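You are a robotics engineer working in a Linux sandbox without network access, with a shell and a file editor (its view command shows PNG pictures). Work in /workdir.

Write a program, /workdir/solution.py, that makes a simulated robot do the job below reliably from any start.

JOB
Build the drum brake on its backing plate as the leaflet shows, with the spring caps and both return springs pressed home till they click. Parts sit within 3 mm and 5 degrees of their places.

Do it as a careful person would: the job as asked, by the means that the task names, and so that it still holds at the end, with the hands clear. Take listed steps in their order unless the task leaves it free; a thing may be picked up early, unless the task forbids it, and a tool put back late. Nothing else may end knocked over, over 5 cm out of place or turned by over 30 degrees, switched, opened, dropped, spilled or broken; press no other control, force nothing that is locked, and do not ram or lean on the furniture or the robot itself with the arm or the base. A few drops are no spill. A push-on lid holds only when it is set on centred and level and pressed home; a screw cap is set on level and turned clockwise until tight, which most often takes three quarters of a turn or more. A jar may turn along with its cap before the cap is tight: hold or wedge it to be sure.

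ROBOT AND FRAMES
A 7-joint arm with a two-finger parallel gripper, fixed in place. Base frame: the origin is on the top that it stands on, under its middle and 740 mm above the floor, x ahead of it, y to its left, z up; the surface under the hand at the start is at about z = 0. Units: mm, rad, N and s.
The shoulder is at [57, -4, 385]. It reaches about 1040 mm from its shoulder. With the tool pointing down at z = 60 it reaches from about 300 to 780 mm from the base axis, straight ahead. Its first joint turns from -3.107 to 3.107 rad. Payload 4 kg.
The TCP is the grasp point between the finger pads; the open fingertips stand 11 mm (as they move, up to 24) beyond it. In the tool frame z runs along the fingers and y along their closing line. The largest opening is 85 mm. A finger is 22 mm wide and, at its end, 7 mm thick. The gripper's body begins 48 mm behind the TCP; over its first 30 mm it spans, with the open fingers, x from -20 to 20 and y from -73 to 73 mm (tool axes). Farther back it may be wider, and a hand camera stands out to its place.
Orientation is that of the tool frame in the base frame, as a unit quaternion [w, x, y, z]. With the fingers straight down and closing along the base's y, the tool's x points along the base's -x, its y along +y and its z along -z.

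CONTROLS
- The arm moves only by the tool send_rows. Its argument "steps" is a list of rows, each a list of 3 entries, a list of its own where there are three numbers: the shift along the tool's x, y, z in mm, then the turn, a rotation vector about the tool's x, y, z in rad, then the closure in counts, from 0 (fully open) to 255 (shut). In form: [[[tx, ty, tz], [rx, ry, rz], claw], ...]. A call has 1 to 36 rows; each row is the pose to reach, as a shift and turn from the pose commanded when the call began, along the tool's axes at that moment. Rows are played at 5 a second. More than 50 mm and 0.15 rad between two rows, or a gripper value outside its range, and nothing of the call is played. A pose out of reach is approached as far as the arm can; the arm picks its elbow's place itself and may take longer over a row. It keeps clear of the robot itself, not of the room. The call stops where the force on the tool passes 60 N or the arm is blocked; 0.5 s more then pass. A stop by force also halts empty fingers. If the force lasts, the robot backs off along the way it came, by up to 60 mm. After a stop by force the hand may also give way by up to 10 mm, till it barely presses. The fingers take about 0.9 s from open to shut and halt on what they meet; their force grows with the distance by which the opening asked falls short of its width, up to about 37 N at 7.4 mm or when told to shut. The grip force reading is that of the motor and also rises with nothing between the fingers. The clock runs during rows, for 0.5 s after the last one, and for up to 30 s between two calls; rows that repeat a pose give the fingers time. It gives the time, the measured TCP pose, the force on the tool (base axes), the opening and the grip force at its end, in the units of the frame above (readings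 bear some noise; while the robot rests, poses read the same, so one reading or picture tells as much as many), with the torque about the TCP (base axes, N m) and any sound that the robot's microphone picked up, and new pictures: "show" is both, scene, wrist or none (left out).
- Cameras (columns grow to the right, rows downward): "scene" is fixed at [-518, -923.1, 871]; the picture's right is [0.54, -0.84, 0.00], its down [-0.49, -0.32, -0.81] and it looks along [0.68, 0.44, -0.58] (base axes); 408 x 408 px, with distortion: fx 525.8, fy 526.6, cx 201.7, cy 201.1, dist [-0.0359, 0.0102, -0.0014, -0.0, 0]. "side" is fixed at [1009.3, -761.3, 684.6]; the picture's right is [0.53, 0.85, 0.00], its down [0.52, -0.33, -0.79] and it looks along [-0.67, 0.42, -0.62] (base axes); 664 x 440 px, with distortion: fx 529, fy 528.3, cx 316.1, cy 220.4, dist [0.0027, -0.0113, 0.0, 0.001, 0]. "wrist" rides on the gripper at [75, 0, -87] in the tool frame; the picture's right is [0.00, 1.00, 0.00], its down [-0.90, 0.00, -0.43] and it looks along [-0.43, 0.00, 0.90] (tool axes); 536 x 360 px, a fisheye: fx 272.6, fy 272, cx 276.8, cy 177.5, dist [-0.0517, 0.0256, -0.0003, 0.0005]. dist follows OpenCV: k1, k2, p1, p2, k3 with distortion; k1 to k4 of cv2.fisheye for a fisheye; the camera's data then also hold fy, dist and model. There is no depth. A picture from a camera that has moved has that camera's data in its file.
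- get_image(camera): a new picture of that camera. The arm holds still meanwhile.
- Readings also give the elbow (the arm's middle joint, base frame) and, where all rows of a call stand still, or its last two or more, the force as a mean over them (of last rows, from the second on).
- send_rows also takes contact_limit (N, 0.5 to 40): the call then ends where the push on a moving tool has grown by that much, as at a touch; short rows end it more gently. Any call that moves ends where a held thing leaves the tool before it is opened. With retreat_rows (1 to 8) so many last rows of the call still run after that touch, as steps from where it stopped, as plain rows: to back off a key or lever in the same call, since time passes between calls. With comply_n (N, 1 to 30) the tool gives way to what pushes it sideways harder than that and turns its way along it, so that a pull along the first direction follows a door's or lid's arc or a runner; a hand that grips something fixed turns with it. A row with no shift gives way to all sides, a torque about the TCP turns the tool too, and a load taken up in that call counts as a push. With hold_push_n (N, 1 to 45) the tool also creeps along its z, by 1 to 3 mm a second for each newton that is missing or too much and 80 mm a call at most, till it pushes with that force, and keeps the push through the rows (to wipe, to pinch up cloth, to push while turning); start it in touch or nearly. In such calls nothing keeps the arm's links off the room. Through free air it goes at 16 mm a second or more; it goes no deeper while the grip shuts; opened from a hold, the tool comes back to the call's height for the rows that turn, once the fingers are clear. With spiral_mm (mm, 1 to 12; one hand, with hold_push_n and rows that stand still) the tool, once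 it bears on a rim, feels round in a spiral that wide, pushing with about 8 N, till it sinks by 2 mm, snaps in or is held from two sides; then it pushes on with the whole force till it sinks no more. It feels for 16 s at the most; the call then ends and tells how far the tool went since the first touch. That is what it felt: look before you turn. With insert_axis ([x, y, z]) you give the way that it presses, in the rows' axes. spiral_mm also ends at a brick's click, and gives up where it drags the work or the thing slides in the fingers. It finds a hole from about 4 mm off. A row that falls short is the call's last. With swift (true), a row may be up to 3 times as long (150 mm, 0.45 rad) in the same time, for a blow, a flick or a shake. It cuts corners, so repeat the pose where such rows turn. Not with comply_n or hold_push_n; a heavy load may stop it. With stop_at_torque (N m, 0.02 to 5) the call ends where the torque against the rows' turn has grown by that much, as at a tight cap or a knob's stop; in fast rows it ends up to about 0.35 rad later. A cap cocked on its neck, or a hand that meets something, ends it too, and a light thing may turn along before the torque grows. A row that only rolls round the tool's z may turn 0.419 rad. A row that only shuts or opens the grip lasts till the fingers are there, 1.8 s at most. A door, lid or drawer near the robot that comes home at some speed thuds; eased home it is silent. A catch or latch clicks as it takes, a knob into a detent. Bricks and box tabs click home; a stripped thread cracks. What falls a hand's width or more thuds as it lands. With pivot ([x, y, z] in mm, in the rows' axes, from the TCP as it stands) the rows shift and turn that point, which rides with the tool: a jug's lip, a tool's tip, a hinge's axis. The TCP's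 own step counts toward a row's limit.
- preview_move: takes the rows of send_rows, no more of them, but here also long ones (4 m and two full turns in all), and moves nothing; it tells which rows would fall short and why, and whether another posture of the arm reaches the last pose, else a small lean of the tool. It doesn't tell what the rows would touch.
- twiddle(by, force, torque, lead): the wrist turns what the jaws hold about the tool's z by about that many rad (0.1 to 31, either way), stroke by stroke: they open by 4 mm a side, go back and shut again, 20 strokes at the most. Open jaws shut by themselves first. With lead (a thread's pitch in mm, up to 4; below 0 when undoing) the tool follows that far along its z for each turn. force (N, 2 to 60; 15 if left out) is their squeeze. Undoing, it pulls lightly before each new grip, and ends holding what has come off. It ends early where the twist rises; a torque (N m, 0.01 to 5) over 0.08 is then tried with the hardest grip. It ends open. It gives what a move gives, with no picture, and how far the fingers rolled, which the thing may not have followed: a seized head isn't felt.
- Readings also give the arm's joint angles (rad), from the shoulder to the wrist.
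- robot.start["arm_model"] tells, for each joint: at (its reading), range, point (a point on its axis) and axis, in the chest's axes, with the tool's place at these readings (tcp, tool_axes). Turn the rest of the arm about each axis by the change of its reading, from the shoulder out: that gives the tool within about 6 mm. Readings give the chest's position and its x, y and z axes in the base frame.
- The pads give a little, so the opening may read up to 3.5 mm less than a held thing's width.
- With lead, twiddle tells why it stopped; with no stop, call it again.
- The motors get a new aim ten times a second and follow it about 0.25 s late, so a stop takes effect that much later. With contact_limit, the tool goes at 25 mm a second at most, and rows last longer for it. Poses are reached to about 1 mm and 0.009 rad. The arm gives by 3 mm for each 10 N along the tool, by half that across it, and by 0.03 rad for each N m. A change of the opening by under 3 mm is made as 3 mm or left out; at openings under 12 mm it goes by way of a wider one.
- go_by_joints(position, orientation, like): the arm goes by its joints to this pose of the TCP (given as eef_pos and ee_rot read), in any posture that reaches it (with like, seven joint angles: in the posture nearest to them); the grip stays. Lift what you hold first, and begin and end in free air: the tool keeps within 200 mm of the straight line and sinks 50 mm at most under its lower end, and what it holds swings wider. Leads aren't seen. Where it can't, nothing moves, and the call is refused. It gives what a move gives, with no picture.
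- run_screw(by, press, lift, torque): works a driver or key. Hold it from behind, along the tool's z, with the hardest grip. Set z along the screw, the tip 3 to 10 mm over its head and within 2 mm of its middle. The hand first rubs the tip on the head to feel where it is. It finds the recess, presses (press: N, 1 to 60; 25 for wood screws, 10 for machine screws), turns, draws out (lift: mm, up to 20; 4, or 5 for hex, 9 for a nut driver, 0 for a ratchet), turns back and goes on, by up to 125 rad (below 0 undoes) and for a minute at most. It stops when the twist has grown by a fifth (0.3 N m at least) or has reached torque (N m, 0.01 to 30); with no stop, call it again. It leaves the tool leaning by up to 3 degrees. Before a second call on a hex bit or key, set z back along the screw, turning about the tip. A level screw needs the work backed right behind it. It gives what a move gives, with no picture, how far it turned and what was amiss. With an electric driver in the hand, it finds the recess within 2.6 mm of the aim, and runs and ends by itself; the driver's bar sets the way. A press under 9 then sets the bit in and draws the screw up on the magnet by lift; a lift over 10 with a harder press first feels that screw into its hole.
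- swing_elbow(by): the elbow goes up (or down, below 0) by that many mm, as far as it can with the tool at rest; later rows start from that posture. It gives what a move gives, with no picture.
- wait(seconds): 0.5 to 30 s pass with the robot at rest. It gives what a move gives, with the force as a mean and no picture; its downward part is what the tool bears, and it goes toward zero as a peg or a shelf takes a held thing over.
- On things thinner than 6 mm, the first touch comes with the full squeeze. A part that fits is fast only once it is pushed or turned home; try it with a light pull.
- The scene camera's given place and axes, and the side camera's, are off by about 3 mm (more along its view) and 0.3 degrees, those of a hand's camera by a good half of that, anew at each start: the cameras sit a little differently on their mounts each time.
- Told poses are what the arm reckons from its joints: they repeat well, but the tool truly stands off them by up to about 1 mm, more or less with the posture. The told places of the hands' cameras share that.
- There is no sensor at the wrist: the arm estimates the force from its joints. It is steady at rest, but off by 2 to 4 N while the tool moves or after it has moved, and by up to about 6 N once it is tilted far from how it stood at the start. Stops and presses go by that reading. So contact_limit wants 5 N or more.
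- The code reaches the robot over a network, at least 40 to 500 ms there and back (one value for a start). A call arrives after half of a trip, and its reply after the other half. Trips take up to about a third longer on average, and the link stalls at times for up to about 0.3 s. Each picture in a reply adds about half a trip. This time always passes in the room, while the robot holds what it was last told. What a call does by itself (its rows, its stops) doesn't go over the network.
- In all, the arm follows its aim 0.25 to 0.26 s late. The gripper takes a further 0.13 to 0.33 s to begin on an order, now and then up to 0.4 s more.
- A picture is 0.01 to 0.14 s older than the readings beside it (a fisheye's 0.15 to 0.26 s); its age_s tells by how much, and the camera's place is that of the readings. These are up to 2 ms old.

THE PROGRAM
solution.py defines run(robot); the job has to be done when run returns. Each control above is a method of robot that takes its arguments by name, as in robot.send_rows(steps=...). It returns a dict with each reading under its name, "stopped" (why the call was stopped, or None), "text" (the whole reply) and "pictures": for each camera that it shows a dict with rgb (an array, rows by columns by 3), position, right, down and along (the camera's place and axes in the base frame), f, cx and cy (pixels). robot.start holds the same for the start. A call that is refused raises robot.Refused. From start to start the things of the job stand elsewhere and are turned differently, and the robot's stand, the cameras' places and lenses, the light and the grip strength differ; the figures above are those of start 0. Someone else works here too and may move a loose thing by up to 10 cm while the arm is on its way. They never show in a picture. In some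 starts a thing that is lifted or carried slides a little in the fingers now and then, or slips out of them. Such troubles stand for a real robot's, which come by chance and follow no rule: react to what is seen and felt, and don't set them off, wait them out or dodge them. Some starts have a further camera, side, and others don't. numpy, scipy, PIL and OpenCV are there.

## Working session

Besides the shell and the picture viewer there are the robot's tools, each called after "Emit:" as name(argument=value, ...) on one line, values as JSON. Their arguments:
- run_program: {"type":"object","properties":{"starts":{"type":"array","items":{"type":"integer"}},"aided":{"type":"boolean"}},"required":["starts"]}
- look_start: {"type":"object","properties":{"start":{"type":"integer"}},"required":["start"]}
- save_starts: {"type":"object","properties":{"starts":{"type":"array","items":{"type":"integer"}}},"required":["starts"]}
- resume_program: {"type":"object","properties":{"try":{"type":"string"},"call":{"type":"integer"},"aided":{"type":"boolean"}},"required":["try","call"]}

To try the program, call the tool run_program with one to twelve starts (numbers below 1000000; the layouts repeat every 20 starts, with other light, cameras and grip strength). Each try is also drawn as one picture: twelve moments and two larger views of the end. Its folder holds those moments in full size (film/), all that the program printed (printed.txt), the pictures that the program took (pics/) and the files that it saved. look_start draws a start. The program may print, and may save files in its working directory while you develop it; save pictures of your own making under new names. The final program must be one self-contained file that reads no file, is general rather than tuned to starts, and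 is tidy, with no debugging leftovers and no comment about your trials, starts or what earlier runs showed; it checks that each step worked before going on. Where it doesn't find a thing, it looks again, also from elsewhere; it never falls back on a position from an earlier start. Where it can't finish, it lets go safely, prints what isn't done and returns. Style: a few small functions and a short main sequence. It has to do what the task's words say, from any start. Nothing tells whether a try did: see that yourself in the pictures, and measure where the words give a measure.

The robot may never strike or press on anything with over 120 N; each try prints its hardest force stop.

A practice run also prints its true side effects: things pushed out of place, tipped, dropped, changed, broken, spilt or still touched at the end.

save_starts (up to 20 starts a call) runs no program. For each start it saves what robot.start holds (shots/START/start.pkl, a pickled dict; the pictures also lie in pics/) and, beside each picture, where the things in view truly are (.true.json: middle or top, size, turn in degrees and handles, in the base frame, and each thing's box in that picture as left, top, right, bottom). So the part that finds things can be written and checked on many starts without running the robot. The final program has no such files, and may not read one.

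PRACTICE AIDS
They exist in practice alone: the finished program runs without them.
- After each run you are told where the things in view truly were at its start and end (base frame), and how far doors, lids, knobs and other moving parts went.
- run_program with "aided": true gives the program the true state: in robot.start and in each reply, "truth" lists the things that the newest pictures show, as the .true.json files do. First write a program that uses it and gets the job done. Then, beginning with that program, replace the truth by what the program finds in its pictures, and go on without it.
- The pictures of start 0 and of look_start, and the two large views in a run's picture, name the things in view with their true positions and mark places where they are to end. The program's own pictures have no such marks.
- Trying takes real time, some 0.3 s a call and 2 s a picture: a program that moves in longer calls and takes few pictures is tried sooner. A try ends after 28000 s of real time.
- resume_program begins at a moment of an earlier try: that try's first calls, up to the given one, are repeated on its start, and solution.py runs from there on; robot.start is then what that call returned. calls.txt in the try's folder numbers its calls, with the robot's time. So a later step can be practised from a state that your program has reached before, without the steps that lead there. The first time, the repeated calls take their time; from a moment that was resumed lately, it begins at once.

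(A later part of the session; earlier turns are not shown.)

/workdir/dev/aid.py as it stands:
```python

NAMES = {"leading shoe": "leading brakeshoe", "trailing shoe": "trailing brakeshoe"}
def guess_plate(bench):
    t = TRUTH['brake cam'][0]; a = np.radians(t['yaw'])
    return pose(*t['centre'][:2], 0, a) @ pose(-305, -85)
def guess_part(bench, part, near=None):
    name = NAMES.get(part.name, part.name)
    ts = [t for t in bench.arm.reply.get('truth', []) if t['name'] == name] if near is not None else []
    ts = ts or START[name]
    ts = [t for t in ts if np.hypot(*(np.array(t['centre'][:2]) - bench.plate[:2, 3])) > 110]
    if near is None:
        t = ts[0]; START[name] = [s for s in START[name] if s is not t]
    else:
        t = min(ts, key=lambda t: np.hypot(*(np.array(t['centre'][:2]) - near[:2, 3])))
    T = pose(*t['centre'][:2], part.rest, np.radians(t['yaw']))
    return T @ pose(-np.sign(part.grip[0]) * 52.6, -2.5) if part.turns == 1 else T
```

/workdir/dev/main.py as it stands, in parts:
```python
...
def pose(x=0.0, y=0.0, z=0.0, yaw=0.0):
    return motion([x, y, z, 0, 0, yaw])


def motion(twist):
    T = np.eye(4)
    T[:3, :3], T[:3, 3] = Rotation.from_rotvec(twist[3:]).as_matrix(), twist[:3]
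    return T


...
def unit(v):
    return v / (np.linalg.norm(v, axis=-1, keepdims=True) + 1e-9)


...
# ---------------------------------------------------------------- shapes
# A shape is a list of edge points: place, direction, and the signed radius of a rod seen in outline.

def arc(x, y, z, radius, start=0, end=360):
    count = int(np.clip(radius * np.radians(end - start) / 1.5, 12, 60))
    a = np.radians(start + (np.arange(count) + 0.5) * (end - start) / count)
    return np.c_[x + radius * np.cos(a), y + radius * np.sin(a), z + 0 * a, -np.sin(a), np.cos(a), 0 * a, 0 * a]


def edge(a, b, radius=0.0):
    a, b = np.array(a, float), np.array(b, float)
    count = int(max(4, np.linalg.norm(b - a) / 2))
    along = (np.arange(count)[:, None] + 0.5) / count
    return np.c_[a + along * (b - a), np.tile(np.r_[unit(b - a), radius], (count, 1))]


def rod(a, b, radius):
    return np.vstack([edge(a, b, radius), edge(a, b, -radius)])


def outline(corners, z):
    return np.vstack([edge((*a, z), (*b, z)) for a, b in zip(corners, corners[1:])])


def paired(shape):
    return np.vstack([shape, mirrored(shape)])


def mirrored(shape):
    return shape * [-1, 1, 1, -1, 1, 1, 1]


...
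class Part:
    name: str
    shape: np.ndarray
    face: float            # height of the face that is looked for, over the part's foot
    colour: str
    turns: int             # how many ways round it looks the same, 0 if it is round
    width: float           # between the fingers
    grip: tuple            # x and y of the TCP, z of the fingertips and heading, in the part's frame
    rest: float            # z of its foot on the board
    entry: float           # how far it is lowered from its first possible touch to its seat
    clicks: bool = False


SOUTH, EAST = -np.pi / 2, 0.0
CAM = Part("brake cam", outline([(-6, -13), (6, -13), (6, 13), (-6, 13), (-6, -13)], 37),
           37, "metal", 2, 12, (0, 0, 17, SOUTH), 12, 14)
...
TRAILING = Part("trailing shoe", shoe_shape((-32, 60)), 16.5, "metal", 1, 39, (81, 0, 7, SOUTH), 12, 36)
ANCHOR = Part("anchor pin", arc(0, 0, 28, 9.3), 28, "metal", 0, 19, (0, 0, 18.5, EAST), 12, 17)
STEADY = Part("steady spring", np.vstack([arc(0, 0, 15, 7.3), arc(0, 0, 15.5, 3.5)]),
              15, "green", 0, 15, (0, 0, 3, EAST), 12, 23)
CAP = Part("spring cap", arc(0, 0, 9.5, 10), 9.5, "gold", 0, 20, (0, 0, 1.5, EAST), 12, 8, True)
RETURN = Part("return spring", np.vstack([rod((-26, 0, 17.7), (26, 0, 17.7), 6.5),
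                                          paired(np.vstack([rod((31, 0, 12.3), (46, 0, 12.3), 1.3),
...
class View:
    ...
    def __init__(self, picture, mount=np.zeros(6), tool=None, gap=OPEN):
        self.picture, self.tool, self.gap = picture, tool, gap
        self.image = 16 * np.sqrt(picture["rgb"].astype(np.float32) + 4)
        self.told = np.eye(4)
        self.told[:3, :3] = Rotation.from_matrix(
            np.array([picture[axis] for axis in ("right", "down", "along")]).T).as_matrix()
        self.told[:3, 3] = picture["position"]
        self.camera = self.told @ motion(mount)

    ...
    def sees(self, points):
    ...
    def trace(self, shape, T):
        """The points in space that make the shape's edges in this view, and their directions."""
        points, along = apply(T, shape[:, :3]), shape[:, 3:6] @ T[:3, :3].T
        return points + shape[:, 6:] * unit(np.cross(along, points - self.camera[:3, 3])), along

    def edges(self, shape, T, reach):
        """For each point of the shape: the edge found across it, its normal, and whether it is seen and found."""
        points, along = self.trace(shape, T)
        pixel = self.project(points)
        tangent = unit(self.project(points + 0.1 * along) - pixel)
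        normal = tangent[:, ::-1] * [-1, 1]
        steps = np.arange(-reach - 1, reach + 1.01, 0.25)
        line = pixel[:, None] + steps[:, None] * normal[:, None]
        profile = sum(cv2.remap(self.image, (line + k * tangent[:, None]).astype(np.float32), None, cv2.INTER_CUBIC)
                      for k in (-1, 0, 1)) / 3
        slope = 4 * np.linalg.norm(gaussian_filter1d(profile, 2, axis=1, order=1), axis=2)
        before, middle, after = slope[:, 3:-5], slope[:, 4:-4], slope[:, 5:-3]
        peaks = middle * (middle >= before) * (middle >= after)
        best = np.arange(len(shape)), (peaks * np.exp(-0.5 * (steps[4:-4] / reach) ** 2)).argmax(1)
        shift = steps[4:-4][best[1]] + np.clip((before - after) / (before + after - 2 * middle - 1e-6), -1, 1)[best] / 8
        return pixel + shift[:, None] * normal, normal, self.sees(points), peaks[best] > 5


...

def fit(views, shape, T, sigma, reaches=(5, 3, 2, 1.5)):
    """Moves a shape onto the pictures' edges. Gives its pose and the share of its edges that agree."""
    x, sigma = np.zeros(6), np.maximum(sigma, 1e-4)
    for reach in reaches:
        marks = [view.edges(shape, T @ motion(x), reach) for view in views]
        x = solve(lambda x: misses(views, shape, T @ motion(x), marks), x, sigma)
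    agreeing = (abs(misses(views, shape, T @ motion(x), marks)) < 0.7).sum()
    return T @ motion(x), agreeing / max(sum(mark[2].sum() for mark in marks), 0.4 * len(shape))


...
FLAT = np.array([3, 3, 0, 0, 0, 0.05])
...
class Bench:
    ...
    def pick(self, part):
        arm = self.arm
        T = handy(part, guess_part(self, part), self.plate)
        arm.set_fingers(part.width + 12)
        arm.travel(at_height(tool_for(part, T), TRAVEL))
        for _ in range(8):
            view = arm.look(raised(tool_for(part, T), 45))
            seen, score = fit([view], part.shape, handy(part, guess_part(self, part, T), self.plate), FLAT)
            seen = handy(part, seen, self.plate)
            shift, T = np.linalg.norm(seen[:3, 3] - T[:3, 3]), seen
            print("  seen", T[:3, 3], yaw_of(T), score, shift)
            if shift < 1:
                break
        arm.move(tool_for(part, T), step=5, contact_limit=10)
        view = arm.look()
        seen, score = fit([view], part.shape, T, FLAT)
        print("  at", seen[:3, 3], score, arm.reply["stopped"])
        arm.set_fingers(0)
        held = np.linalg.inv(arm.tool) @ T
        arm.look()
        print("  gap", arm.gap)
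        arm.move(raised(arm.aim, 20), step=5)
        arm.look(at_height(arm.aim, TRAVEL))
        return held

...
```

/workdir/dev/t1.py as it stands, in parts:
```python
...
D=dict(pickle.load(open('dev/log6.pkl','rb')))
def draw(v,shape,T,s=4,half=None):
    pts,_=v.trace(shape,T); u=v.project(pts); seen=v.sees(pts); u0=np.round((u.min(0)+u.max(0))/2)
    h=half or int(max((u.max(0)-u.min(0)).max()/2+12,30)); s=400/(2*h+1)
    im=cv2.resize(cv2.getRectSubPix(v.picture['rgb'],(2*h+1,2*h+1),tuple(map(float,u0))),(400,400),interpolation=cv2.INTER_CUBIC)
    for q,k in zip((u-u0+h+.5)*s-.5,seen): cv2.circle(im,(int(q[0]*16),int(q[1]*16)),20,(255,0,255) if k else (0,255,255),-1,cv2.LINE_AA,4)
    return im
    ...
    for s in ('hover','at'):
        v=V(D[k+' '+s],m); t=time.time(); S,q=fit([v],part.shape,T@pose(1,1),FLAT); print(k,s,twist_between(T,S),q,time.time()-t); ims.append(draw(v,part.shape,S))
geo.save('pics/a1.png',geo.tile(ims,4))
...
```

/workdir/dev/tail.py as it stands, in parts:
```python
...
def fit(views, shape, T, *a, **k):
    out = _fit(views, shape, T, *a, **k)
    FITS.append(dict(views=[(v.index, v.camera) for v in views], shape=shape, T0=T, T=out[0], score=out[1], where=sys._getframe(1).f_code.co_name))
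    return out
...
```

View /workdir/pics/a1.png

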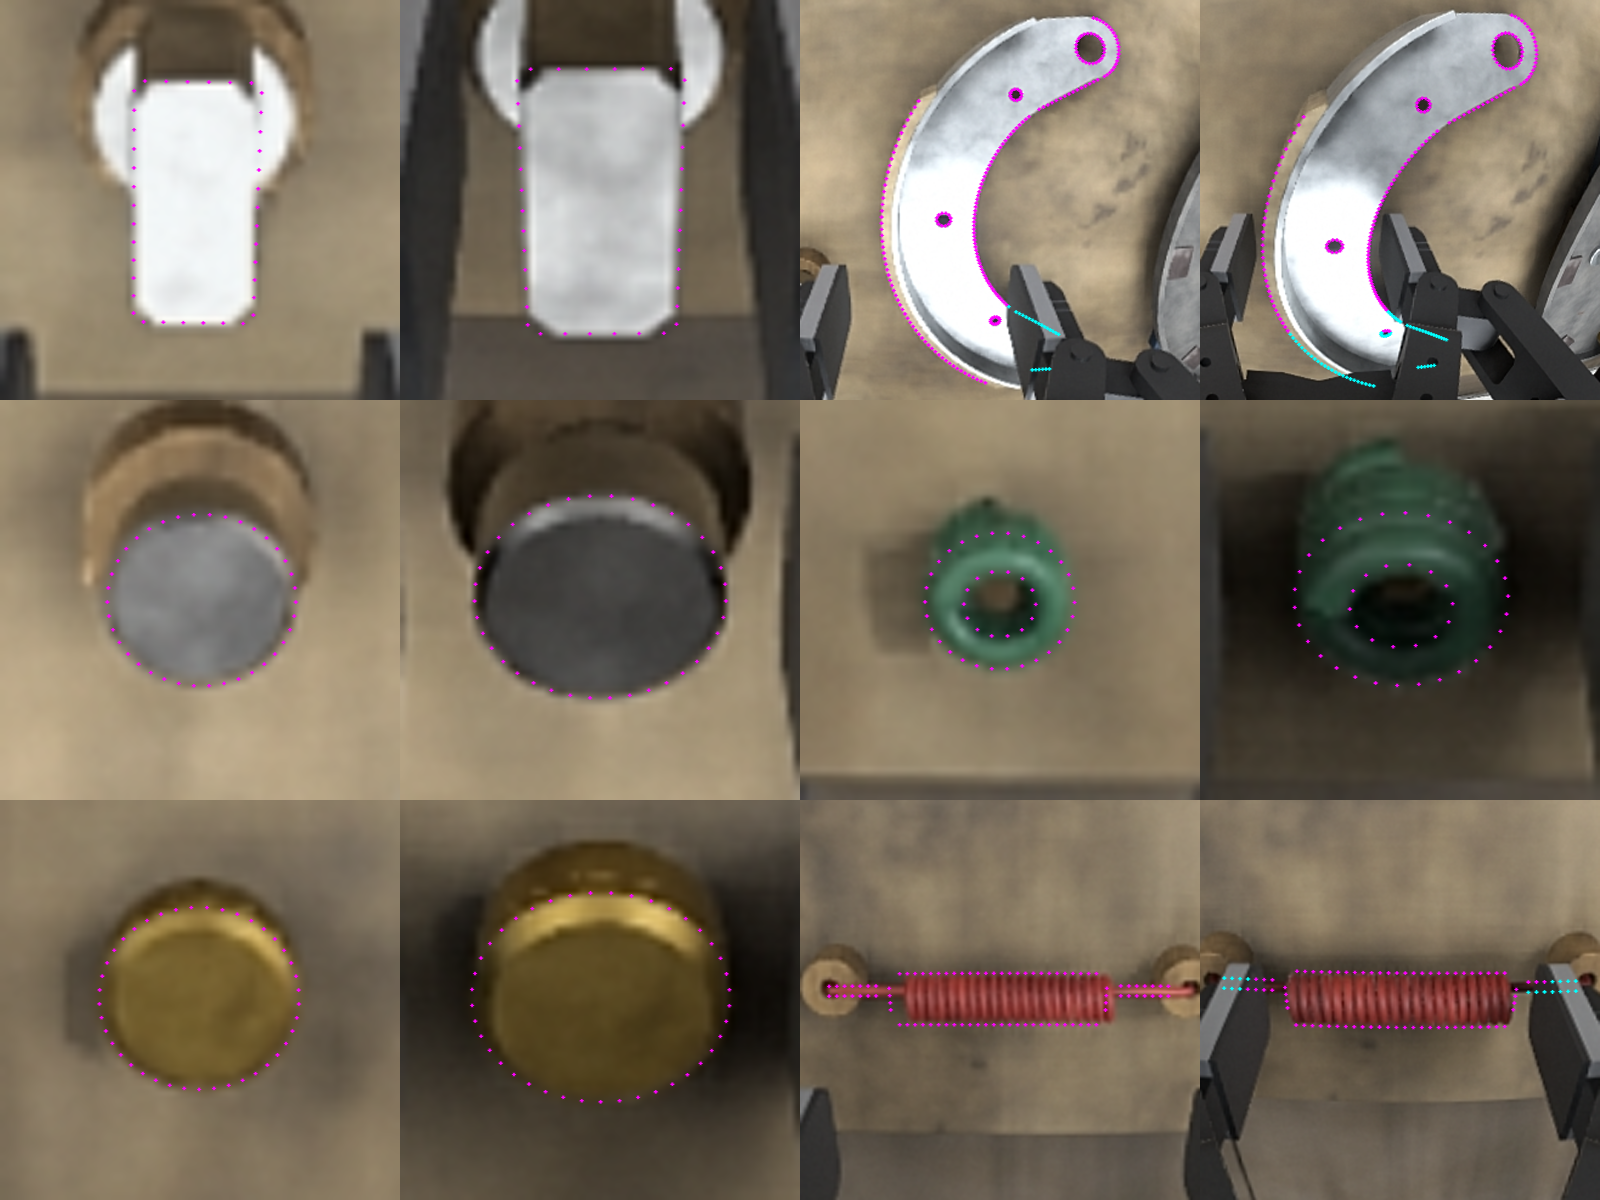

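View /workdir/pics/a2.png

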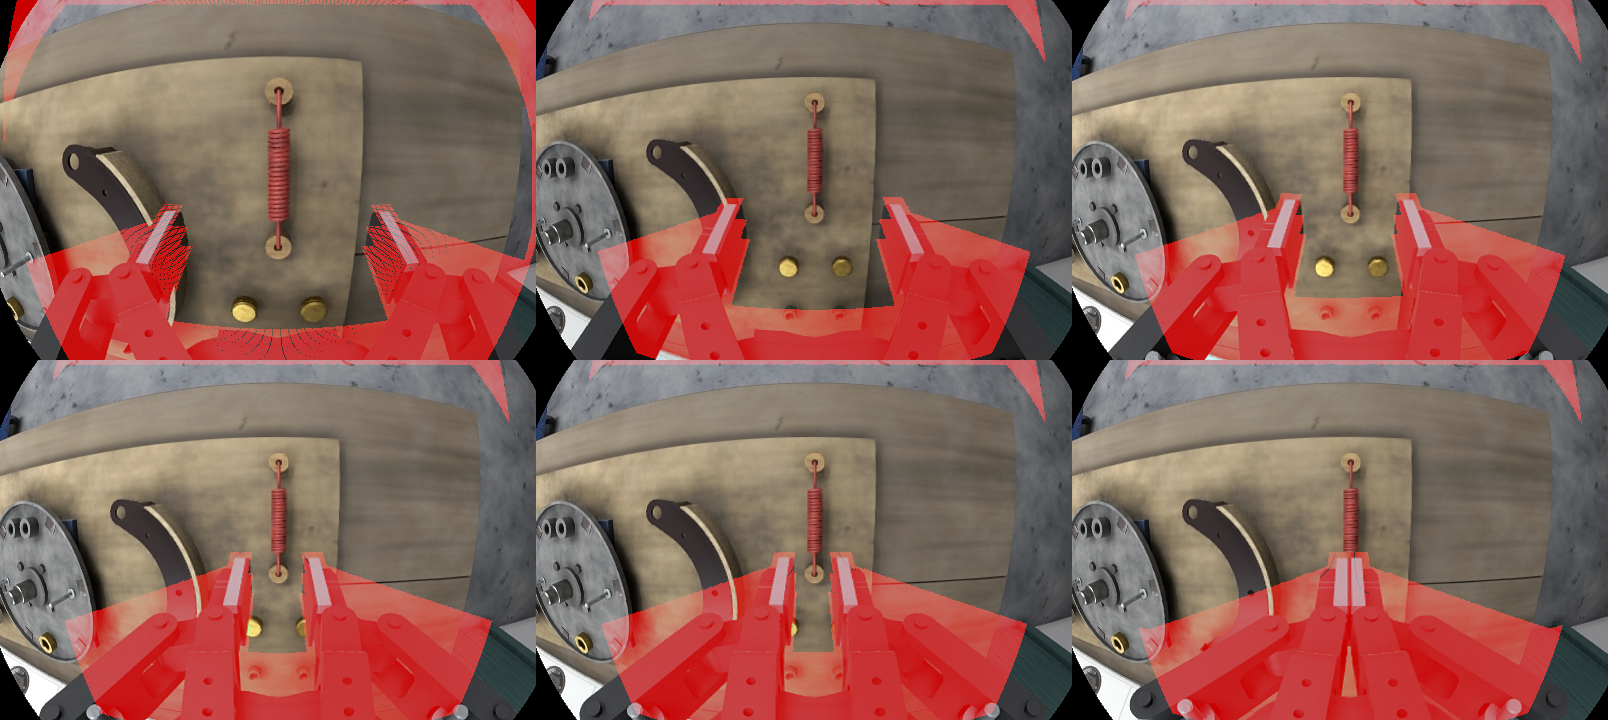

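```bash
cd /workdir; python - <<'EOF'
s=open('dev/main.py').read()
def rep(a,b,n=1):
    global s
    assert s.count(a)>=1,a
    s=s.replace(a,b)
rep('''# A shape is a list of edge points: place, direction, and the signed radius of a rod seen in outline.

def arc(x, y, z, radius, start=0, end=360):
    count = int(np.clip(radius * np.radians(end - start) / 1.5, 12, 60))
    a = np.radians(start + (np.arange(count) + 0.5) * (end - start) / count)
    return np.c_[x + radius * np.cos(a), y + radius * np.sin(a), z + 0 * a, -np.sin(a), np.cos(a), 0 * a, 0 * a]
''','''# A shape is a list of edge points. Each has a place, a direction, the side from which it is an edge
# (zero: from all sides) and, where it stands for the outline of a rod, that rod's signed radius.

def arc(x, y, z, radius, start=0, end=360, facing=0):
    count = int(np.clip(radius * np.radians(end - start) / 1.5, 12, 60))
    a = np.radians(start + (np.arange(count) + 0.5) * (end - start) / count)
    out = np.c_[np.cos(a), np.sin(a), 0 * a]
    return np.c_[[x, y, z] + radius * out, np.cross([0, 0, 1], out), facing * out, 0 * a]
''')
rep("np.r_[unit(b - a), radius]","np.r_[unit(b - a), 0, 0, 0, radius]")
rep('''def outline(corners''','''def drum(radius, low, high):
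    """The outline of an upright cylinder."""
    return np.vstack([arc(0, 0, high, radius, facing=-1), arc(0, 0, low, radius, facing=1),
                      rod((0, 0, low), (0, 0, high), radius)])


def outline(corners''')
rep("shape * [-1, 1, 1, -1, 1, 1, 1]","shape * [-1, 1, 1, -1, 1, 1, -1, 1, 1, 1]")
rep('''CAM = Part("brake cam", outline([(-6, -13), (6, -13), (6, 13), (-6, 13), (-6, -13)], 37),''',
'''CAM = Part("brake cam", paired(outline([(0, -13), (3.5, -13), (6, -10.5), (6, 10.5), (3.5, 13), (0, 13)], 37)),''')
rep("arc(0, 0, 28, 9.3), 28","arc(0, 0, 27, 9.5), 28")
rep('''np.vstack([arc(0, 0, 15, 7.3), arc(0, 0, 15.5, 3.5)]),
              15,''','drum(7.2, 1.5, 14), 15,')
rep("arc(0, 0, 9.5, 10), 9.5","np.vstack([arc(0, 0, 8.6, 10), arc(0, 0, 0.5, 10, facing=1)]), 9.5")
rep("(26, 0, 17.7), 6.5)","(26, 0, 17.7), 6.2)")
rep('''        self.image = 16 * np.sqrt(picture["rgb"].astype(np.float32) + 4)
''','''        rgb = picture["rgb"].astype(np.float32)
        self.image = 16 * np.sqrt(rgb + 4)
        self.paint = 200 * (rgb[..., 0] - rgb[..., 1]) / (rgb[..., 0] + rgb[..., 1] + 20)
''')
rep("points + shape[:, 6:] *","points + shape[:, 9:] *")
rep("def edges(self, shape, T, reach):","def edges(self, shape, T, reach, painted=False):")
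rep('''        profile = sum(cv2.remap(self.image, (line + k * tangent[:, None]).astype(np.float32), None, cv2.INTER_CUBIC)
                      for k in (-1, 0, 1)) / 3
        slope = 4 * np.linalg.norm(gaussian_filter1d(profile, 2, axis=1, order=1), axis=2)''','''        image = self.paint if painted else self.image
        profile = sum(cv2.remap(image, (line + k * tangent[:, None]).astype(np.float32), None, cv2.INTER_CUBIC)
                      for k in (-1, 0, 1)) / 3
        slope = 4 * np.linalg.norm(gaussian_filter1d(np.atleast_3d(profile), 2, axis=1, order=1), axis=2)''')
rep('''        return pixel + shift[:, None] * normal, normal, self.sees(points), peaks[best] > 5''','''        faces = ((shape[:, 6:9] @ T[:3, :3].T) * (self.camera[:3, 3] - points)).sum(1) >= 0
        return pixel + shift[:, None] * normal, normal, faces & self.sees(points), peaks[best] > 5''')
rep("def fit(views, shape, T, sigma, reaches=(5, 3, 2, 1.5)):","def fit(views, shape, T, sigma, reaches=(5, 3, 2, 1.5), painted=False):")
rep("view.edges(shape, T @ motion(x), reach) for","view.edges(shape, T @ motion(x), reach, painted) for")
rep("< 0.7).sum()","< (1.2 if painted else 0.7)).sum()")
rep('''    clicks: bool = False
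''','''    clicks: bool = False

    def fit(self, views, T, sigma, reaches=(5, 3, 2, 1.5)):
        return fit(views, self.shape, T, sigma, reaches, painted=self.colour in ("red", "green"))
''')
rep("fit([view], part.shape, ","part.fit([view], ")
open('dev/main.py','w').write(s)
s=open('dev/t1.py').read()
s=s.replace("fit([v],part.shape,T@pose(1,1),FLAT)","part.fit([v],T@pose(1,1),FLAT)").replace("ims.append(draw(v,part.shape,S))","ims.append(draw(v,part.shape,S,paint=part.colour in ('red','green')))")
s=s.replace("s=4,half=None","s=4,half=None,paint=False").replace("seen=v.sees(pts)","seen=v.edges(shape,T,2)[2]").replace("cv2.getRectSubPix(v.picture['rgb'],","cv2.getRectSubPix(np.clip(v.paint+110,0,255).astype(np.uint8)[...,None].repeat(3,2) if paint else v.picture['rgb'],")
open('dev/t1.py','w').write(s)
EOF
sed -i "s/where=sys._getframe(1).f_code.co_name/where=sys._getframe(2 if sys._getframe(1).f_code.co_name == 'fit' else 1).f_code.co_name/" dev/tail.py
python dev/t1.py
```

```text
[ 0.09  2.1   1.24 -2.01  2.27  0.63] [ 370.25 -344.96    0.  ] -0.004102026258018714 0.713836669921875
cam hover [ 0.31 -0.22  0.    0.   -0.   -0.02] 0.9038461538461539 0.05306696891784668
cam at [-0.18 -0.    0.    0.   -0.   -0.  ] 0.9423076923076923 0.05207204818725586
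trailing hover [ 0.49  0.14  0.    0.   -0.   -0.01] 0.8944954128440367 0.07062172889709473
trailing at [ 0.03  0.46  0.    0.   -0.   -0.  ] 0.9050279329608939 0.08860206604003906
anchor 1 hover [ 0.64 -0.06  0.    0.    0.   -0.  ] 0.8205128205128205 0.05754399299621582
anchor 1 at [ 0.33  0.   -0.    0.   -0.    0.  ] 0.9487179487179487 0.046045541763305664
steady 2 hover [ 1.5  -0.31 -0.   -0.    0.    0.1 ] 0.7619047619047619 0.04657459259033203
steady 2 at [ 2.03 -0.79  0.   -0.    0.    0.  ] 0.6904761904761905 0.057454824447631836
cap 1 hover [ 0.46 -0.17  0.    0.    0.   -0.  ] 0.9491525423728814 0.07192373275756836
cap 1 at [ 0.28 -0.28  0.   -0.    0.   -0.  ] 0.864406779661017 0.05278468132019043
return 1 hover [-0.41 -0.25 -0.    0.   -0.   -0.01] 0.9545454545454546 0.04605841636657715
return 1 at [-0.15  0.07 -0.    0.    0.   -0.  ] 0.8695652173913043 0.07311129570007324
```

View /workdir/pics/a1.png

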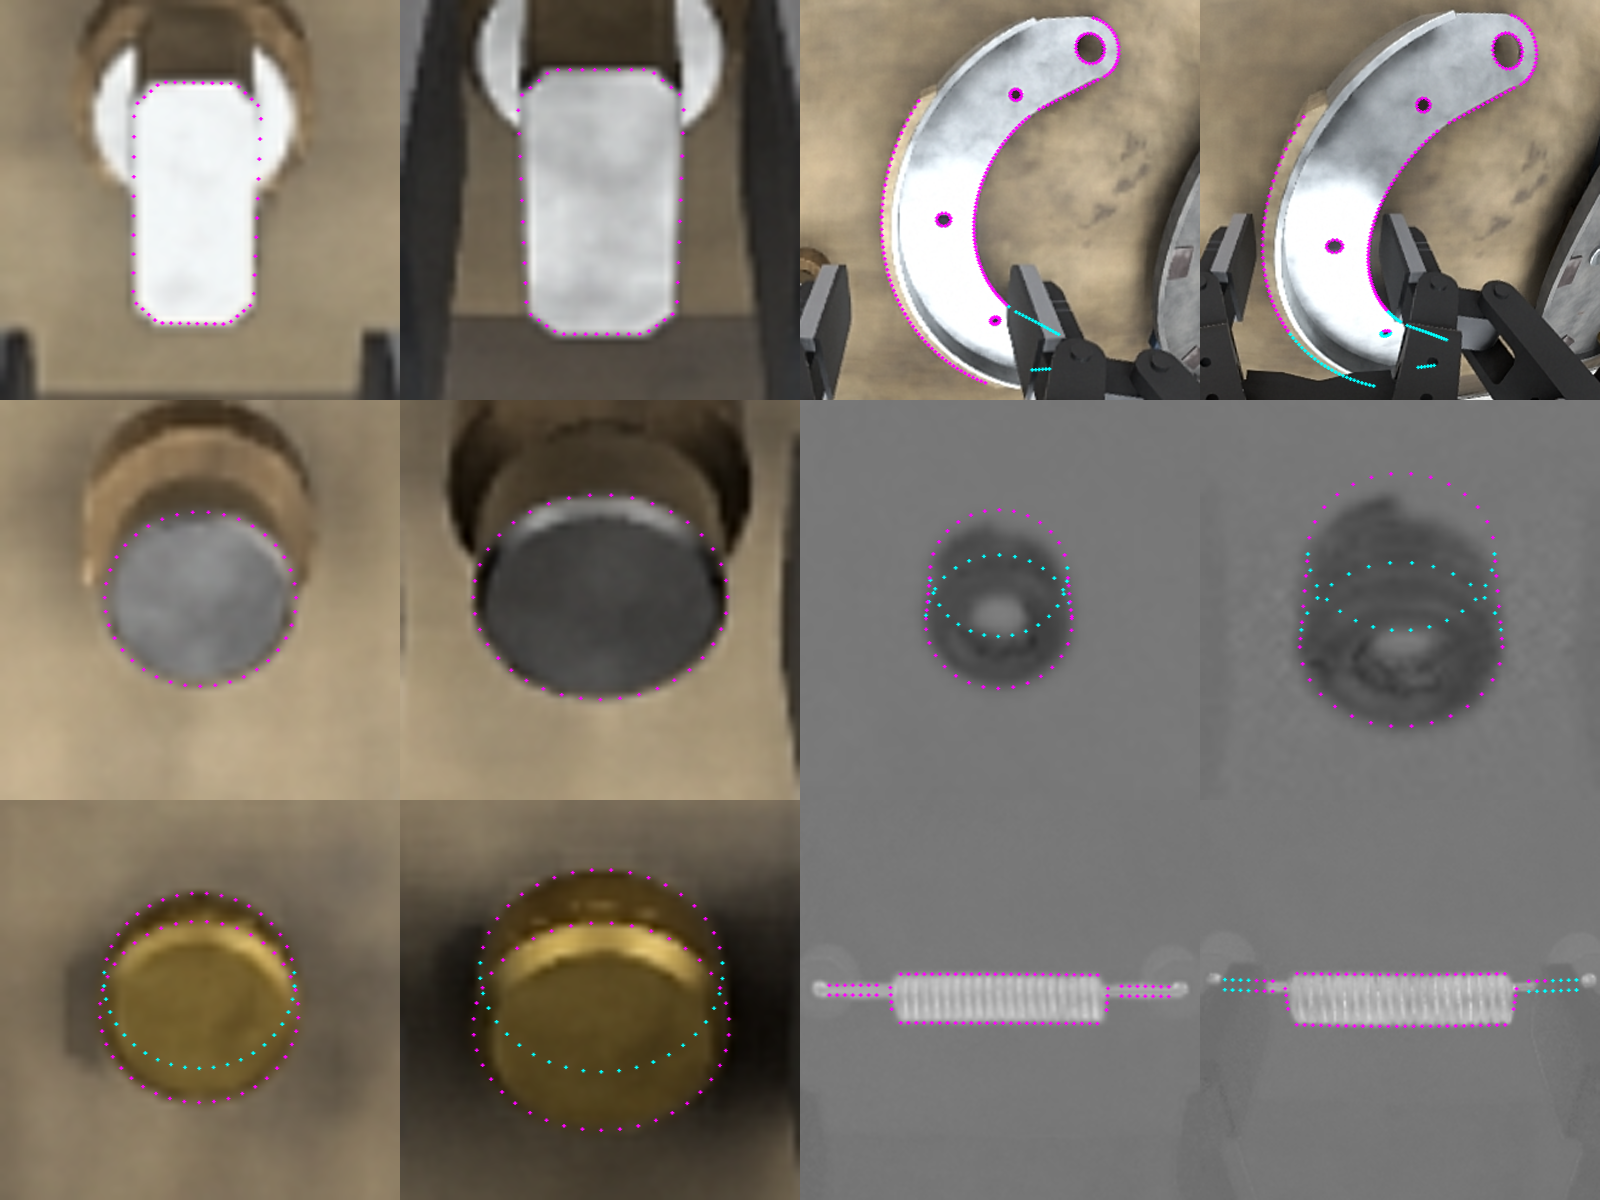

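```bash
cd /workdir; sed -i 's/drum(7.2, 1.5, 14)/drum(7.2, 3, 12.3)/' dev/main.py; python dev/t1.py | grep steady; cat dev/main.py dev/aid.py dev/tail.py > solution.py; python -c "import solution"
```

```text
steady 2 hover [ 0.7  -0.24 -0.    0.    0.    0.  ] 0.8947368421052632 0.04987764358520508
steady 2 at [ 0.77 -0.71  0.    0.    0.   -0.  ] 0.8421052631578947 0.046637535095214844
```

Emit:
run_program(starts=[0,1], aided=true)

```text
start 0: the program ran to its end; ended at 441 s after 229 calls; force stops 0; side effects: none; picture: runs/007_start0/film.png
truly, at the start (base frame, mm): brake cam middle [675.0, -260.0, 30.0], turned 0.0 degrees; leading brakeshoe middle [179.0, -352.0, 27.0], turned 0.0 degrees; anchor pin middle [650.0, -320.0, 26.0], turned 0.0 degrees; steady spring middle [90.0, -260.0, 20.0], turned 0.0 degrees; trailing brakeshoe middle [561.0, -352.0, 27.0], turned 0.0 degrees; anchor pin middle [702.0, -320.0, 26.0], turned 0.0 degrees; steady spring middle [38.0, -260.0, 20.0], turned 0.0 degrees; spring cap middle [90.0, -317.0, 17.0], turned 0.0 degrees; return spring middle [65.0, -422.0, 25.0], turned 90.0 degrees; spring cap middle [38.0, -317.0, 17.0], turned 0.0 degrees; return spring middle [675.0, -422.0, 25.0], turned 90.0 degrees; brake leaflet middle [473.0, -51.0, 133.0], turned 0.0 degrees; blue shorts middle [874.0, -155.0, 33.0], its own corners (two of the hem, then the upper outer ends) [[926.0, -163.0, 1.0], [921.0, -46.0, 1.0], [813.0, -32.0, 3.0], [786.0, -181.0, 3.0]], the middle of its top edge [858.0, -76.0, 1.0], 18% lying open
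truly, at the end (base frame, mm): brake cam middle [371.0, -267.0, 53.0], turned 0.0 degrees; leading brakeshoe middle [318.0, -343.0, 51.0], turned 0.0 degrees; anchor pin middle [352.0, -421.0, 50.0], turned 0.0 degrees; steady spring middle [295.0, -346.0, 61.0], turned 0.0 degrees; trailing brakeshoe middle [423.0, -343.0, 51.0], turned 0.0 degrees; anchor pin middle [388.0, -421.0, 50.0], turned 0.0 degrees; steady spring middle [445.0, -346.0, 61.0], turned 0.0 degrees; spring cap middle [295.0, -345.0, 74.0], turned 0.0 degrees; return spring middle [371.0, -291.0, 55.0], turned 0.0 degrees; spring cap middle [445.0, -345.0, 74.0], turned 0.0 degrees; return spring middle [370.0, -400.0, 55.0], turned 0.0 degrees; backing plate middle [370.0, -345.0, 47.0], turned 0.0 degrees; brake board middle [370.0, -355.0, 12.0], turned 0.0 degrees; brake leaflet middle [473.0, -51.0, 133.0], turned 0.0 degrees; caliper board middle [240.0, -145.0, -182.0], turned 0.0 degrees
72 -259.98   12.  ] 0.8157894736842105 None
  gap 14.8
  plate [ 0.46 -0.47  0.   -0.    0.    0.02] 0.34684684684684686
  touch -0.7000000309708128 [-0.5, 0.2, 3.0] None
  placed [-0.69 -0.43 -0.   -0.    0.    0.01] 0.6578947368421053
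== spring cap 282.0
  seen [  89.2  -317.34   12.  ] -0.0029587763481021584 0.9152542372881356 0.8660105961142832
  at [  89.18 -317.12   12.  ] 0.7457627118644068 None
  gap 20.0
  plate [ 0.28 -0.49 -0.    0.    0.   -0.  ] 0.38631346578366443
  touch 0.7000000190586775 [0.8, 0.4, 1.8] None
  press -2 0.6000000190586832 7.5 None
  press -4 -0.1999999809413282 10.2 snap
  placed [ 0.43 -0.18  0.   -0.    0.   -0.  ] 0.4067796610169492
== spring cap 315.3
  seen [  37.23 -316.95   12.  ] -0.0029587763481021584 0.9166666666666666 0.7689432790096755
  at [  37.39 -317.16   12.  ] 0.6949152542372882 None
  gap 20.0
  plate [ 0.27 -0.31 -0.    0.    0.    0.04] 0.33783783783783783
  touch 0.7000000053138393 [0.5, 0.0, 1.8] None
  press -2 0.5000000053138365 6.8 None
  press -4 0.40000000531384217 10.6 None
  press -6 -0.399999994686155 14.9 snap
  placed [ 0.98 -0.57  0.    0.   -0.   -0.  ] 0.7796610169491526
== return spring 351.4
  seen [  64.02 -421.49   13.  ] 1.5705800371914844 0.9545454545454546 1.1054329143437334
  seen [  64.26 -421.17   13.  ] 1.5682034676187169 0.875 0.3992411697481243
  at [  64.47 -421.56   13.  ] 0.8904109589041096 None
  gap 54.0
  plate [-0.62 -0.07 -0.   -0.   -0.   -0.01] 0.4648318042813456
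  touch 0.89884808404301 [0.0, -0.4, 1.7] None
  press -2 0.7988480840430014 7.8 None
  press -4 0.6988480840430071 12.0 None
  press -6 0.09884808404299861 17.7 None
  press -8 -1.9011519159570014 20.5 None
  placed [-0.68  0.58  0.    0.    0.   -0.02] 0.7613636363636364
== return spring 392.2
  seen [ 672.92 -422.54   13.  ] 1.566555676323982 0.9204545454545454 2.1456044379040264
  seen [ 674.16 -422.56   13.  ] 1.567812454401708 0.9318181818181818 1.2350383102198317
  seen [ 674.54 -421.71   13.  ] 1.5670123502254436 0.9659090909090909 0.9315704135949597
  at [ 674.43 -421.62   13.  ] 0.6666666666666666 None
  gap 54.0
  plate [ 0.12 -0.29  0.    0.   -0.    0.01] 0.38461538461538464
  touch 1.2002606897637804 [-1.7, -0.2, 1.2] None
  press -2 1.0002606897637776 6.4 None
  press -4 0.900260689763769 12.5 None
  press -6 0.40026068976376905 15.8 None
  press -8 -1.2997393102362196 18.8 None
  placed [-0.11 -0.35 -0.    0.    0.   -0.01] 0.8863636363636364
calls 230 real 904.8175160884857 cpu 8.174437359

start 1: the program ran to its end; ended at 480 s after 221 calls; force stops 0; side effects: none; picture: runs/007_start1/film.png
truly, at the start (base frame, mm): brake cam middle [310.0, 625.0, 30.0], turned 90.0 degrees; leading brakeshoe middle [402.0, 129.0, 27.0], turned 90.0 degrees; anchor pin middle [370.0, 600.0, 26.0], turned 90.0 degrees; steady spring middle [310.0, 40.0, 20.0], turned 90.0 degrees; trailing brakeshoe middle [402.0, 511.0, 27.0], turned 90.0 degrees; anchor pin middle [370.0, 652.0, 26.0], turned 90.0 degrees; steady spring middle [310.0, -12.0, 20.0], turned 90.0 degrees; spring cap middle [367.0, 40.0, 17.0], turned 90.0 degrees; return spring middle [472.0, 15.0, 25.0], turned 180.0 degrees; spring cap middle [367.0, -12.0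, 17.0], turned 90.0 degrees; return spring middle [472.0, 625.0, 25.0], turned 180.0 degrees; backing plate middle [395.0, 320.0, 47.0], turned 90.0 degrees; brake board middle [405.0, 320.0, 12.0], turned 90.0 degrees; brake leaflet middle [136.0, 371.0, 133.0], turned 91.0 degrees
truly, at the end (base frame, mm): brake cam middle [317.0, 321.0, 53.0], turned 90.0 degrees; leading brakeshoe middle [393.0, 268.0, 51.0], turned 90.0 degrees; anchor pin middle [471.0, 302.0, 50.0], turned 90.0 degrees; steady spring middle [395.0, 245.0, 61.0], turned 90.0 degrees; trailing brakeshoe middle [393.0, 373.0, 51.0], turned 90.0 degrees; anchor pin middle [471.0, 338.0, 50.0], turned 90.0 degrees; steady spring middle [394.0, 395.0, 61.0], turned 90.0 degrees; spring cap middle [395.0, 245.0, 74.0], turned 90.0 degrees; return spring middle [341.0, 320.0, 54.0], turned 90.0 degrees; spring cap middle [395.0, 395.0, 74.0], turned 90.0 degrees; return spring middle [449.0, 320.0, 55.0], turned 89.0 degrees; backing plate middle [395.0, 320.0, 47.0], turned 90.0 degrees; brake board middle [405.0, 320.0, 12.0], turned 90.0 degrees; brake leaflet middle [136.0, 371.0, 133.0], turned 91.0 degrees
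315 0.4230716854256868
  at [309.68  40.74  12.  ] 0.8421052631578947 None
  gap 14.8
  plate [ 0.29  0.02  0.   -0.   -0.   -0.  ] 0.39606126914660833
  touch 0.09999997171665598 [-0.4, -0.3, 1.5] None
  placed [ 0.52 -0.33  0.   -0.   -0.   -0.  ] 0.631578947368421
== steady spring 269.2
  seen [310.   -11.85  12.  ] 1.569531396879992 0.9210526315789473 0.1514428140853654
  at [309.52 -11.74  12.  ] 0.868421052631579 None
  gap 14.8
  plate [-0.11 -0.27  0.   -0.    0.    0.01] 0.38738738738738737
  touch -0.10000002883104742 [-1.5, -0.8, 1.7] None
  placed [-0.93  0.45 -0.    0.    0.   -0.  ] 0.7894736842105263
== spring cap 306.5
  seen [367.09  40.37  12.  ] 1.569531396879992 0.8305084745762712 0.38639394822047995
  at [366.68  40.42  12.  ] 0.8983050847457628 None
  gap 20.1
  plate [ 1.31  0.12  0.   -0.    0.   -0.01] 0.43640350877192985
  touch 0.7000000078869988 [-1.9, -0.5, 3.5] None
  press -2 0.500000007886996 9.7 None
  press -4 -0.39999999211300974 11.9 snap
  placed [-0.18  0.62  0.    0.    0.   -0.  ] 0.7627118644067796
== spring cap 345.8
  seen [367.59 -11.97  12.  ] 1.569531396879992 0.8135593220338984 0.5946820182540096
  at [366.79 -11.43  12.  ] 0.8 None
  gap 20.1
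  plate [ 0.37 -0.25  0.   -0.   -0.    0.01] 0.3918918918918919
  touch 3.5000000151350577 [-1.9, -0.6, 1.3] None
  press -2 -0.49999998486494235 5.4 snap
  placed [ 0.9   0.41  0.    0.   -0.    0.  ] 0.85
== return spring 382.4
  seen [471.9   15.45  13.  ] 3.138370744819487 0.9659090909090909 0.4591425573089387
  at [471.31  15.45  13.  ] 0.9444444444444444 None
  gap 54.1
  plate [ 0.59 -0.45 -0.   -0.    0.    0.01] 0.42073170731707316
  touch 2.3990984392552264 [-2.1, -1.2, 2.9] None
  press -2 2.1990984392552235 11.3 None
  press -4 2.099098439255229 18.0 None
  press -6 -0.3009015607447765 19.8 None
  press -8 -1.9009015607447708 21.4 snap
  placed [-0.6   0.69 -0.    0.    0.   -0.02] 0.7840909090909091
== return spring 427.3
  seen [472.8  625.52  13.  ] 3.1373186290330164 0.9545454545454546 0.9505759375582493
  at [472.71 625.31  13.  ] 0.7971014492753623 None
  gap 54.1
  plate [ 0.65  0.02  0.   -0.    0.   -0.02] 0.4755244755244755
  touch 1.2001929871285313 [-1.5, 0.0, 1.1] None
  press -2 1.100192987128537 6.4 None
  press -4 1.0001929871285284 12.5 None
  press -6 0.20019298712853129 17.4 None
  press -8 -0.5998070128714659 22.3 None
  placed [ 1.23  0.98 -0.    0.    0.   -0.01] 0.8863636363636364
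calls 222 real 957.4063231945038 cpu 7.373763600999999
```

```bash
cd /workdir; head -52 runs/007_start0/printed.txt; head -48 runs/007_start1/printed.txt
```

```text
mount [ 1.16  1.53  0.22 -0.88  0.19 -0.4 ] [ 368.93 -344.88    0.  ] -0.0029587763481021584
== brake cam 42.3
  seen [ 674.12 -260.06   12.  ] -0.02130302227344536 0.8269230769230769 0.8794642344099104
  at [ 673.71 -260.31   12.  ] 0.8269230769230769 None
  gap 12.0
  plate [-0.32 -0.25  0.    0.   -0.   -0.  ] 0.7322033898305085
  touch 0.500001034591719 [0.6, -0.5, 0.2] None
  placed [ 0.21 -0.05  0.    0.   -0.    0.01] 0.6923076923076923
== leading shoe 74.4
  seen [ 221.81 -384.63   12.  ] -0.02862383753656179 0.10101010101010101 31.68338518618962
  seen [ 208.01 -418.3    12.  ] -0.025275931196581284 0.7914438502673797 36.385298283961376
  seen [ 207.77 -418.92   12.  ] -0.03222920219222767 0.7627906976744186 0.668489045447918
  at [ 208.37 -418.51   12.  ] 0.7553191489361702 None
  gap 39.2
  plate [ 0.18 -0.26  0.   -0.   -0.   -0.  ] 0.4222737819025522
  in hand [-1.   -0.02 -0.45  0.    0.01  0.  ] 0.7375
  touch 0.7860201486730602 [-0.8, 1.1, -2.6] None
  placed [-0.11 -0.76 -0.    0.    0.   -0.01] 0.7440758293838863
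== trailing shoe 111.7
  seen [ 506.25 -355.28   12.  ] 0.0022023595299009895 0.861244019138756 2.289035571586059
  seen [ 506.38 -354.79   12.  ] -0.002788923305554493 0.8411214953271028 0.5040005433380986
  at [ 506.2  -354.99   12.  ] 0.8461538461538461 None
  gap 39.2
  plate [-0.24  0.21  0.    0.   -0.    0.01] 0.33488372093023255
  in hand [ 0.1  -0.33  0.59  0.01  0.01 -0.  ] 0.7857142857142857
  touch 0.10689552807514247 [0.1, 0.8, -2.9] None
  placed [ 0.64 -0.09  0.    0.   -0.   -0.  ] 0.7703349282296651
== anchor pin 147.3
  seen [ 649.08 -320.16   12.  ] -0.0029587763481021584 0.9230769230769231 0.9298997334566355
  at [ 649.29 -320.53   12.  ] 0.9487179487179487 None
  gap 18.8
  plate [ 0.08  0.09  0.   -0.    0.   -0.01] 0.32751091703056767
  touch -0.19999997917251733 [0.5, 1.4, 1.0] None
  placed [ 1.13 -0.76  0.   -0.    0.    0.  ] 0.9487179487179487
== anchor pin 180.8
  seen [ 700.95 -320.57   12.  ] -0.0029587763481021584 0.8974358974358975 1.1916943834685927
  seen [ 701.29 -320.59   12.  ] -0.0029587763481021584 0.8974358974358975 0.3377753327663233
  at [ 701.51 -320.56   12.  ] 1.0 None
  gap 18.8
  plate [-0.13 -0.05  0.   -0.   -0.   -0.01] 0.29285714285714287
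  touch -0.49999996986413464 [0.3, 0.5, 0.4] None
  placed [-0.3  -0.4  -0.   -0.   -0.    0.16] 0.6666666666666666
== steady spring 215.3
  seen [  89.03 -259.81   12.  ] -0.0029587763481021584 0.868421052631579 0.991818408639417
  at [  89.89 -260.01   12.  ] 0.7894736842105263 None
  gap 14.8
  plate [ 0.27 -0.22 -0.    0.    0.   -0.01] 0.394273127753304
  touch -3.984494867381727e-08 [0.5, 0.1, 0.6] None
  placed [ 1.04 -0.17  0.   -0.   -0.   -0.  ] 0.5789473684210527
== steady spring 247.9
  seen [  37.17 -260.09   12.  ] -0.0029587763481021584 0.868421052631579 0.8337896019120934
  at [  37.72 -259.98   12.  ] 0.8157894736842105 None
mount [ 0.91 -0.26 -0.58 -2.3   1.67 -0.33] [394.79 320.03   0.  ] 1.569531396879992
== brake cam 45.3
  seen [310.3  624.45  12.  ] 1.5537185929900716 0.9615384615384616 0.63168379510563
  at [310.31 625.16  12.  ] 0.6153846153846154 None
  gap 12.1
  plate [-0.11  0.02  0.    0.    0.   -0.  ] 0.8054607508532423
  touch 0.3999985647279516 [-1.8, 0.1, 1.9] None
  placed [ 0.48 -0.08  0.    0.   -0.   -0.01] 0.8846153846153846
== leading shoe 79.0
  seen [405.03 182.27  12.  ] 1.5682603932563088 0.8093023255813954 0.8537841733544561
  at [404.93 182.3   12.  ] 0.7760416666666666 None
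  gap 39.3
  plate [ 0.08 -0.08 -0.    0.    0.   -0.  ] 0.5174013921113689
  in hand [ 0.1   0.14 -0.53  0.01  0.01  0.01] 0.754601226993865
  touch 0.34717752523226864 [-0.8, -0.2, -0.5] None
  placed [-0.27 -0.8  -0.    0.   -0.   -0.01] 0.7582938388625592
== trailing shoe 117.9
  seen [404.54 458.25  12.  ] 1.5695486516632249 0.9162790697674419 0.15051685813740107
  at [404.71 457.93  12.  ] 0.9037433155080213 None
  gap 39.3
  plate [ 0.11 -0.01  0.   -0.   -0.    0.01] 0.3930232558139535
  in hand [ 0.05 -0.59  1.17  0.01  0.01  0.  ] 0.8258064516129032
  touch 0.2960279641549448 [-0.7, 1.1, -1.4] None
  placed [-0.08 -0.78  0.    0.   -0.   -0.  ] 0.8260869565217391
== anchor pin 156.5
  seen [369.42 600.02  12.  ] 1.569531396879992 0.9743589743589743 0.5850986227682348
  at [369.86 600.55  12.  ] 0.9743589743589743 None
  gap 18.9
  plate [ 0.15  0.12  0.   -0.    0.    0.  ] 0.4078091106290672
  touch 13.400000012559204 [-1.9, -1.4, -0.7] None
   [79] STOP ['move:294', 'place:402'] stopped in row 4: it sank and bears again, or is held from two sides; the commanded pose is now the measured o
  spiral [ 0.25  0.09 -0.5 ] stopped in row 4: it sank and bears again, or is held from two sides; the commanded pose is now the measured one None
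  placed [ 0.77 -0.32  0.   -0.    0.   -0.  ] 0.8974358974358975
== anchor pin 194.0
  seen [369.53 652.54  12.  ] 1.569531396879992 0.9230769230769231 0.7171954786580628
  at [369.94 652.09  12.  ] 0.9743589743589743 None
  gap 19.2
  plate [ 0.19  0.38  0.   -0.    0.   -0.  ] 0.32304038004750596
  touch -0.2999999857200777 [-1.4, -1.1, 7.5] None
  placed [-0.78 -0.56 -0.   -0.   -0.    0.11] 0.46153846153846156
== steady spring 232.1
  seen [309.67  40.26  12.  ] 1.569531396879992 0.9473684210526315 0.4230716854256868
  at [309.68  40.74  12.  ] 0.8421052631578947 None
  gap 14.8
  plate [ 0.29  0.02  0.   -0.   -0.   -0.  ] 0.39606126914660833
  touch 0.09999997171665598 [-0.4, -0.3, 1.5] None
  placed [ 0.52 -0.33  0.   -0.   -0.   -0.  ] 0.631578947368421
== steady spring 269.2
```

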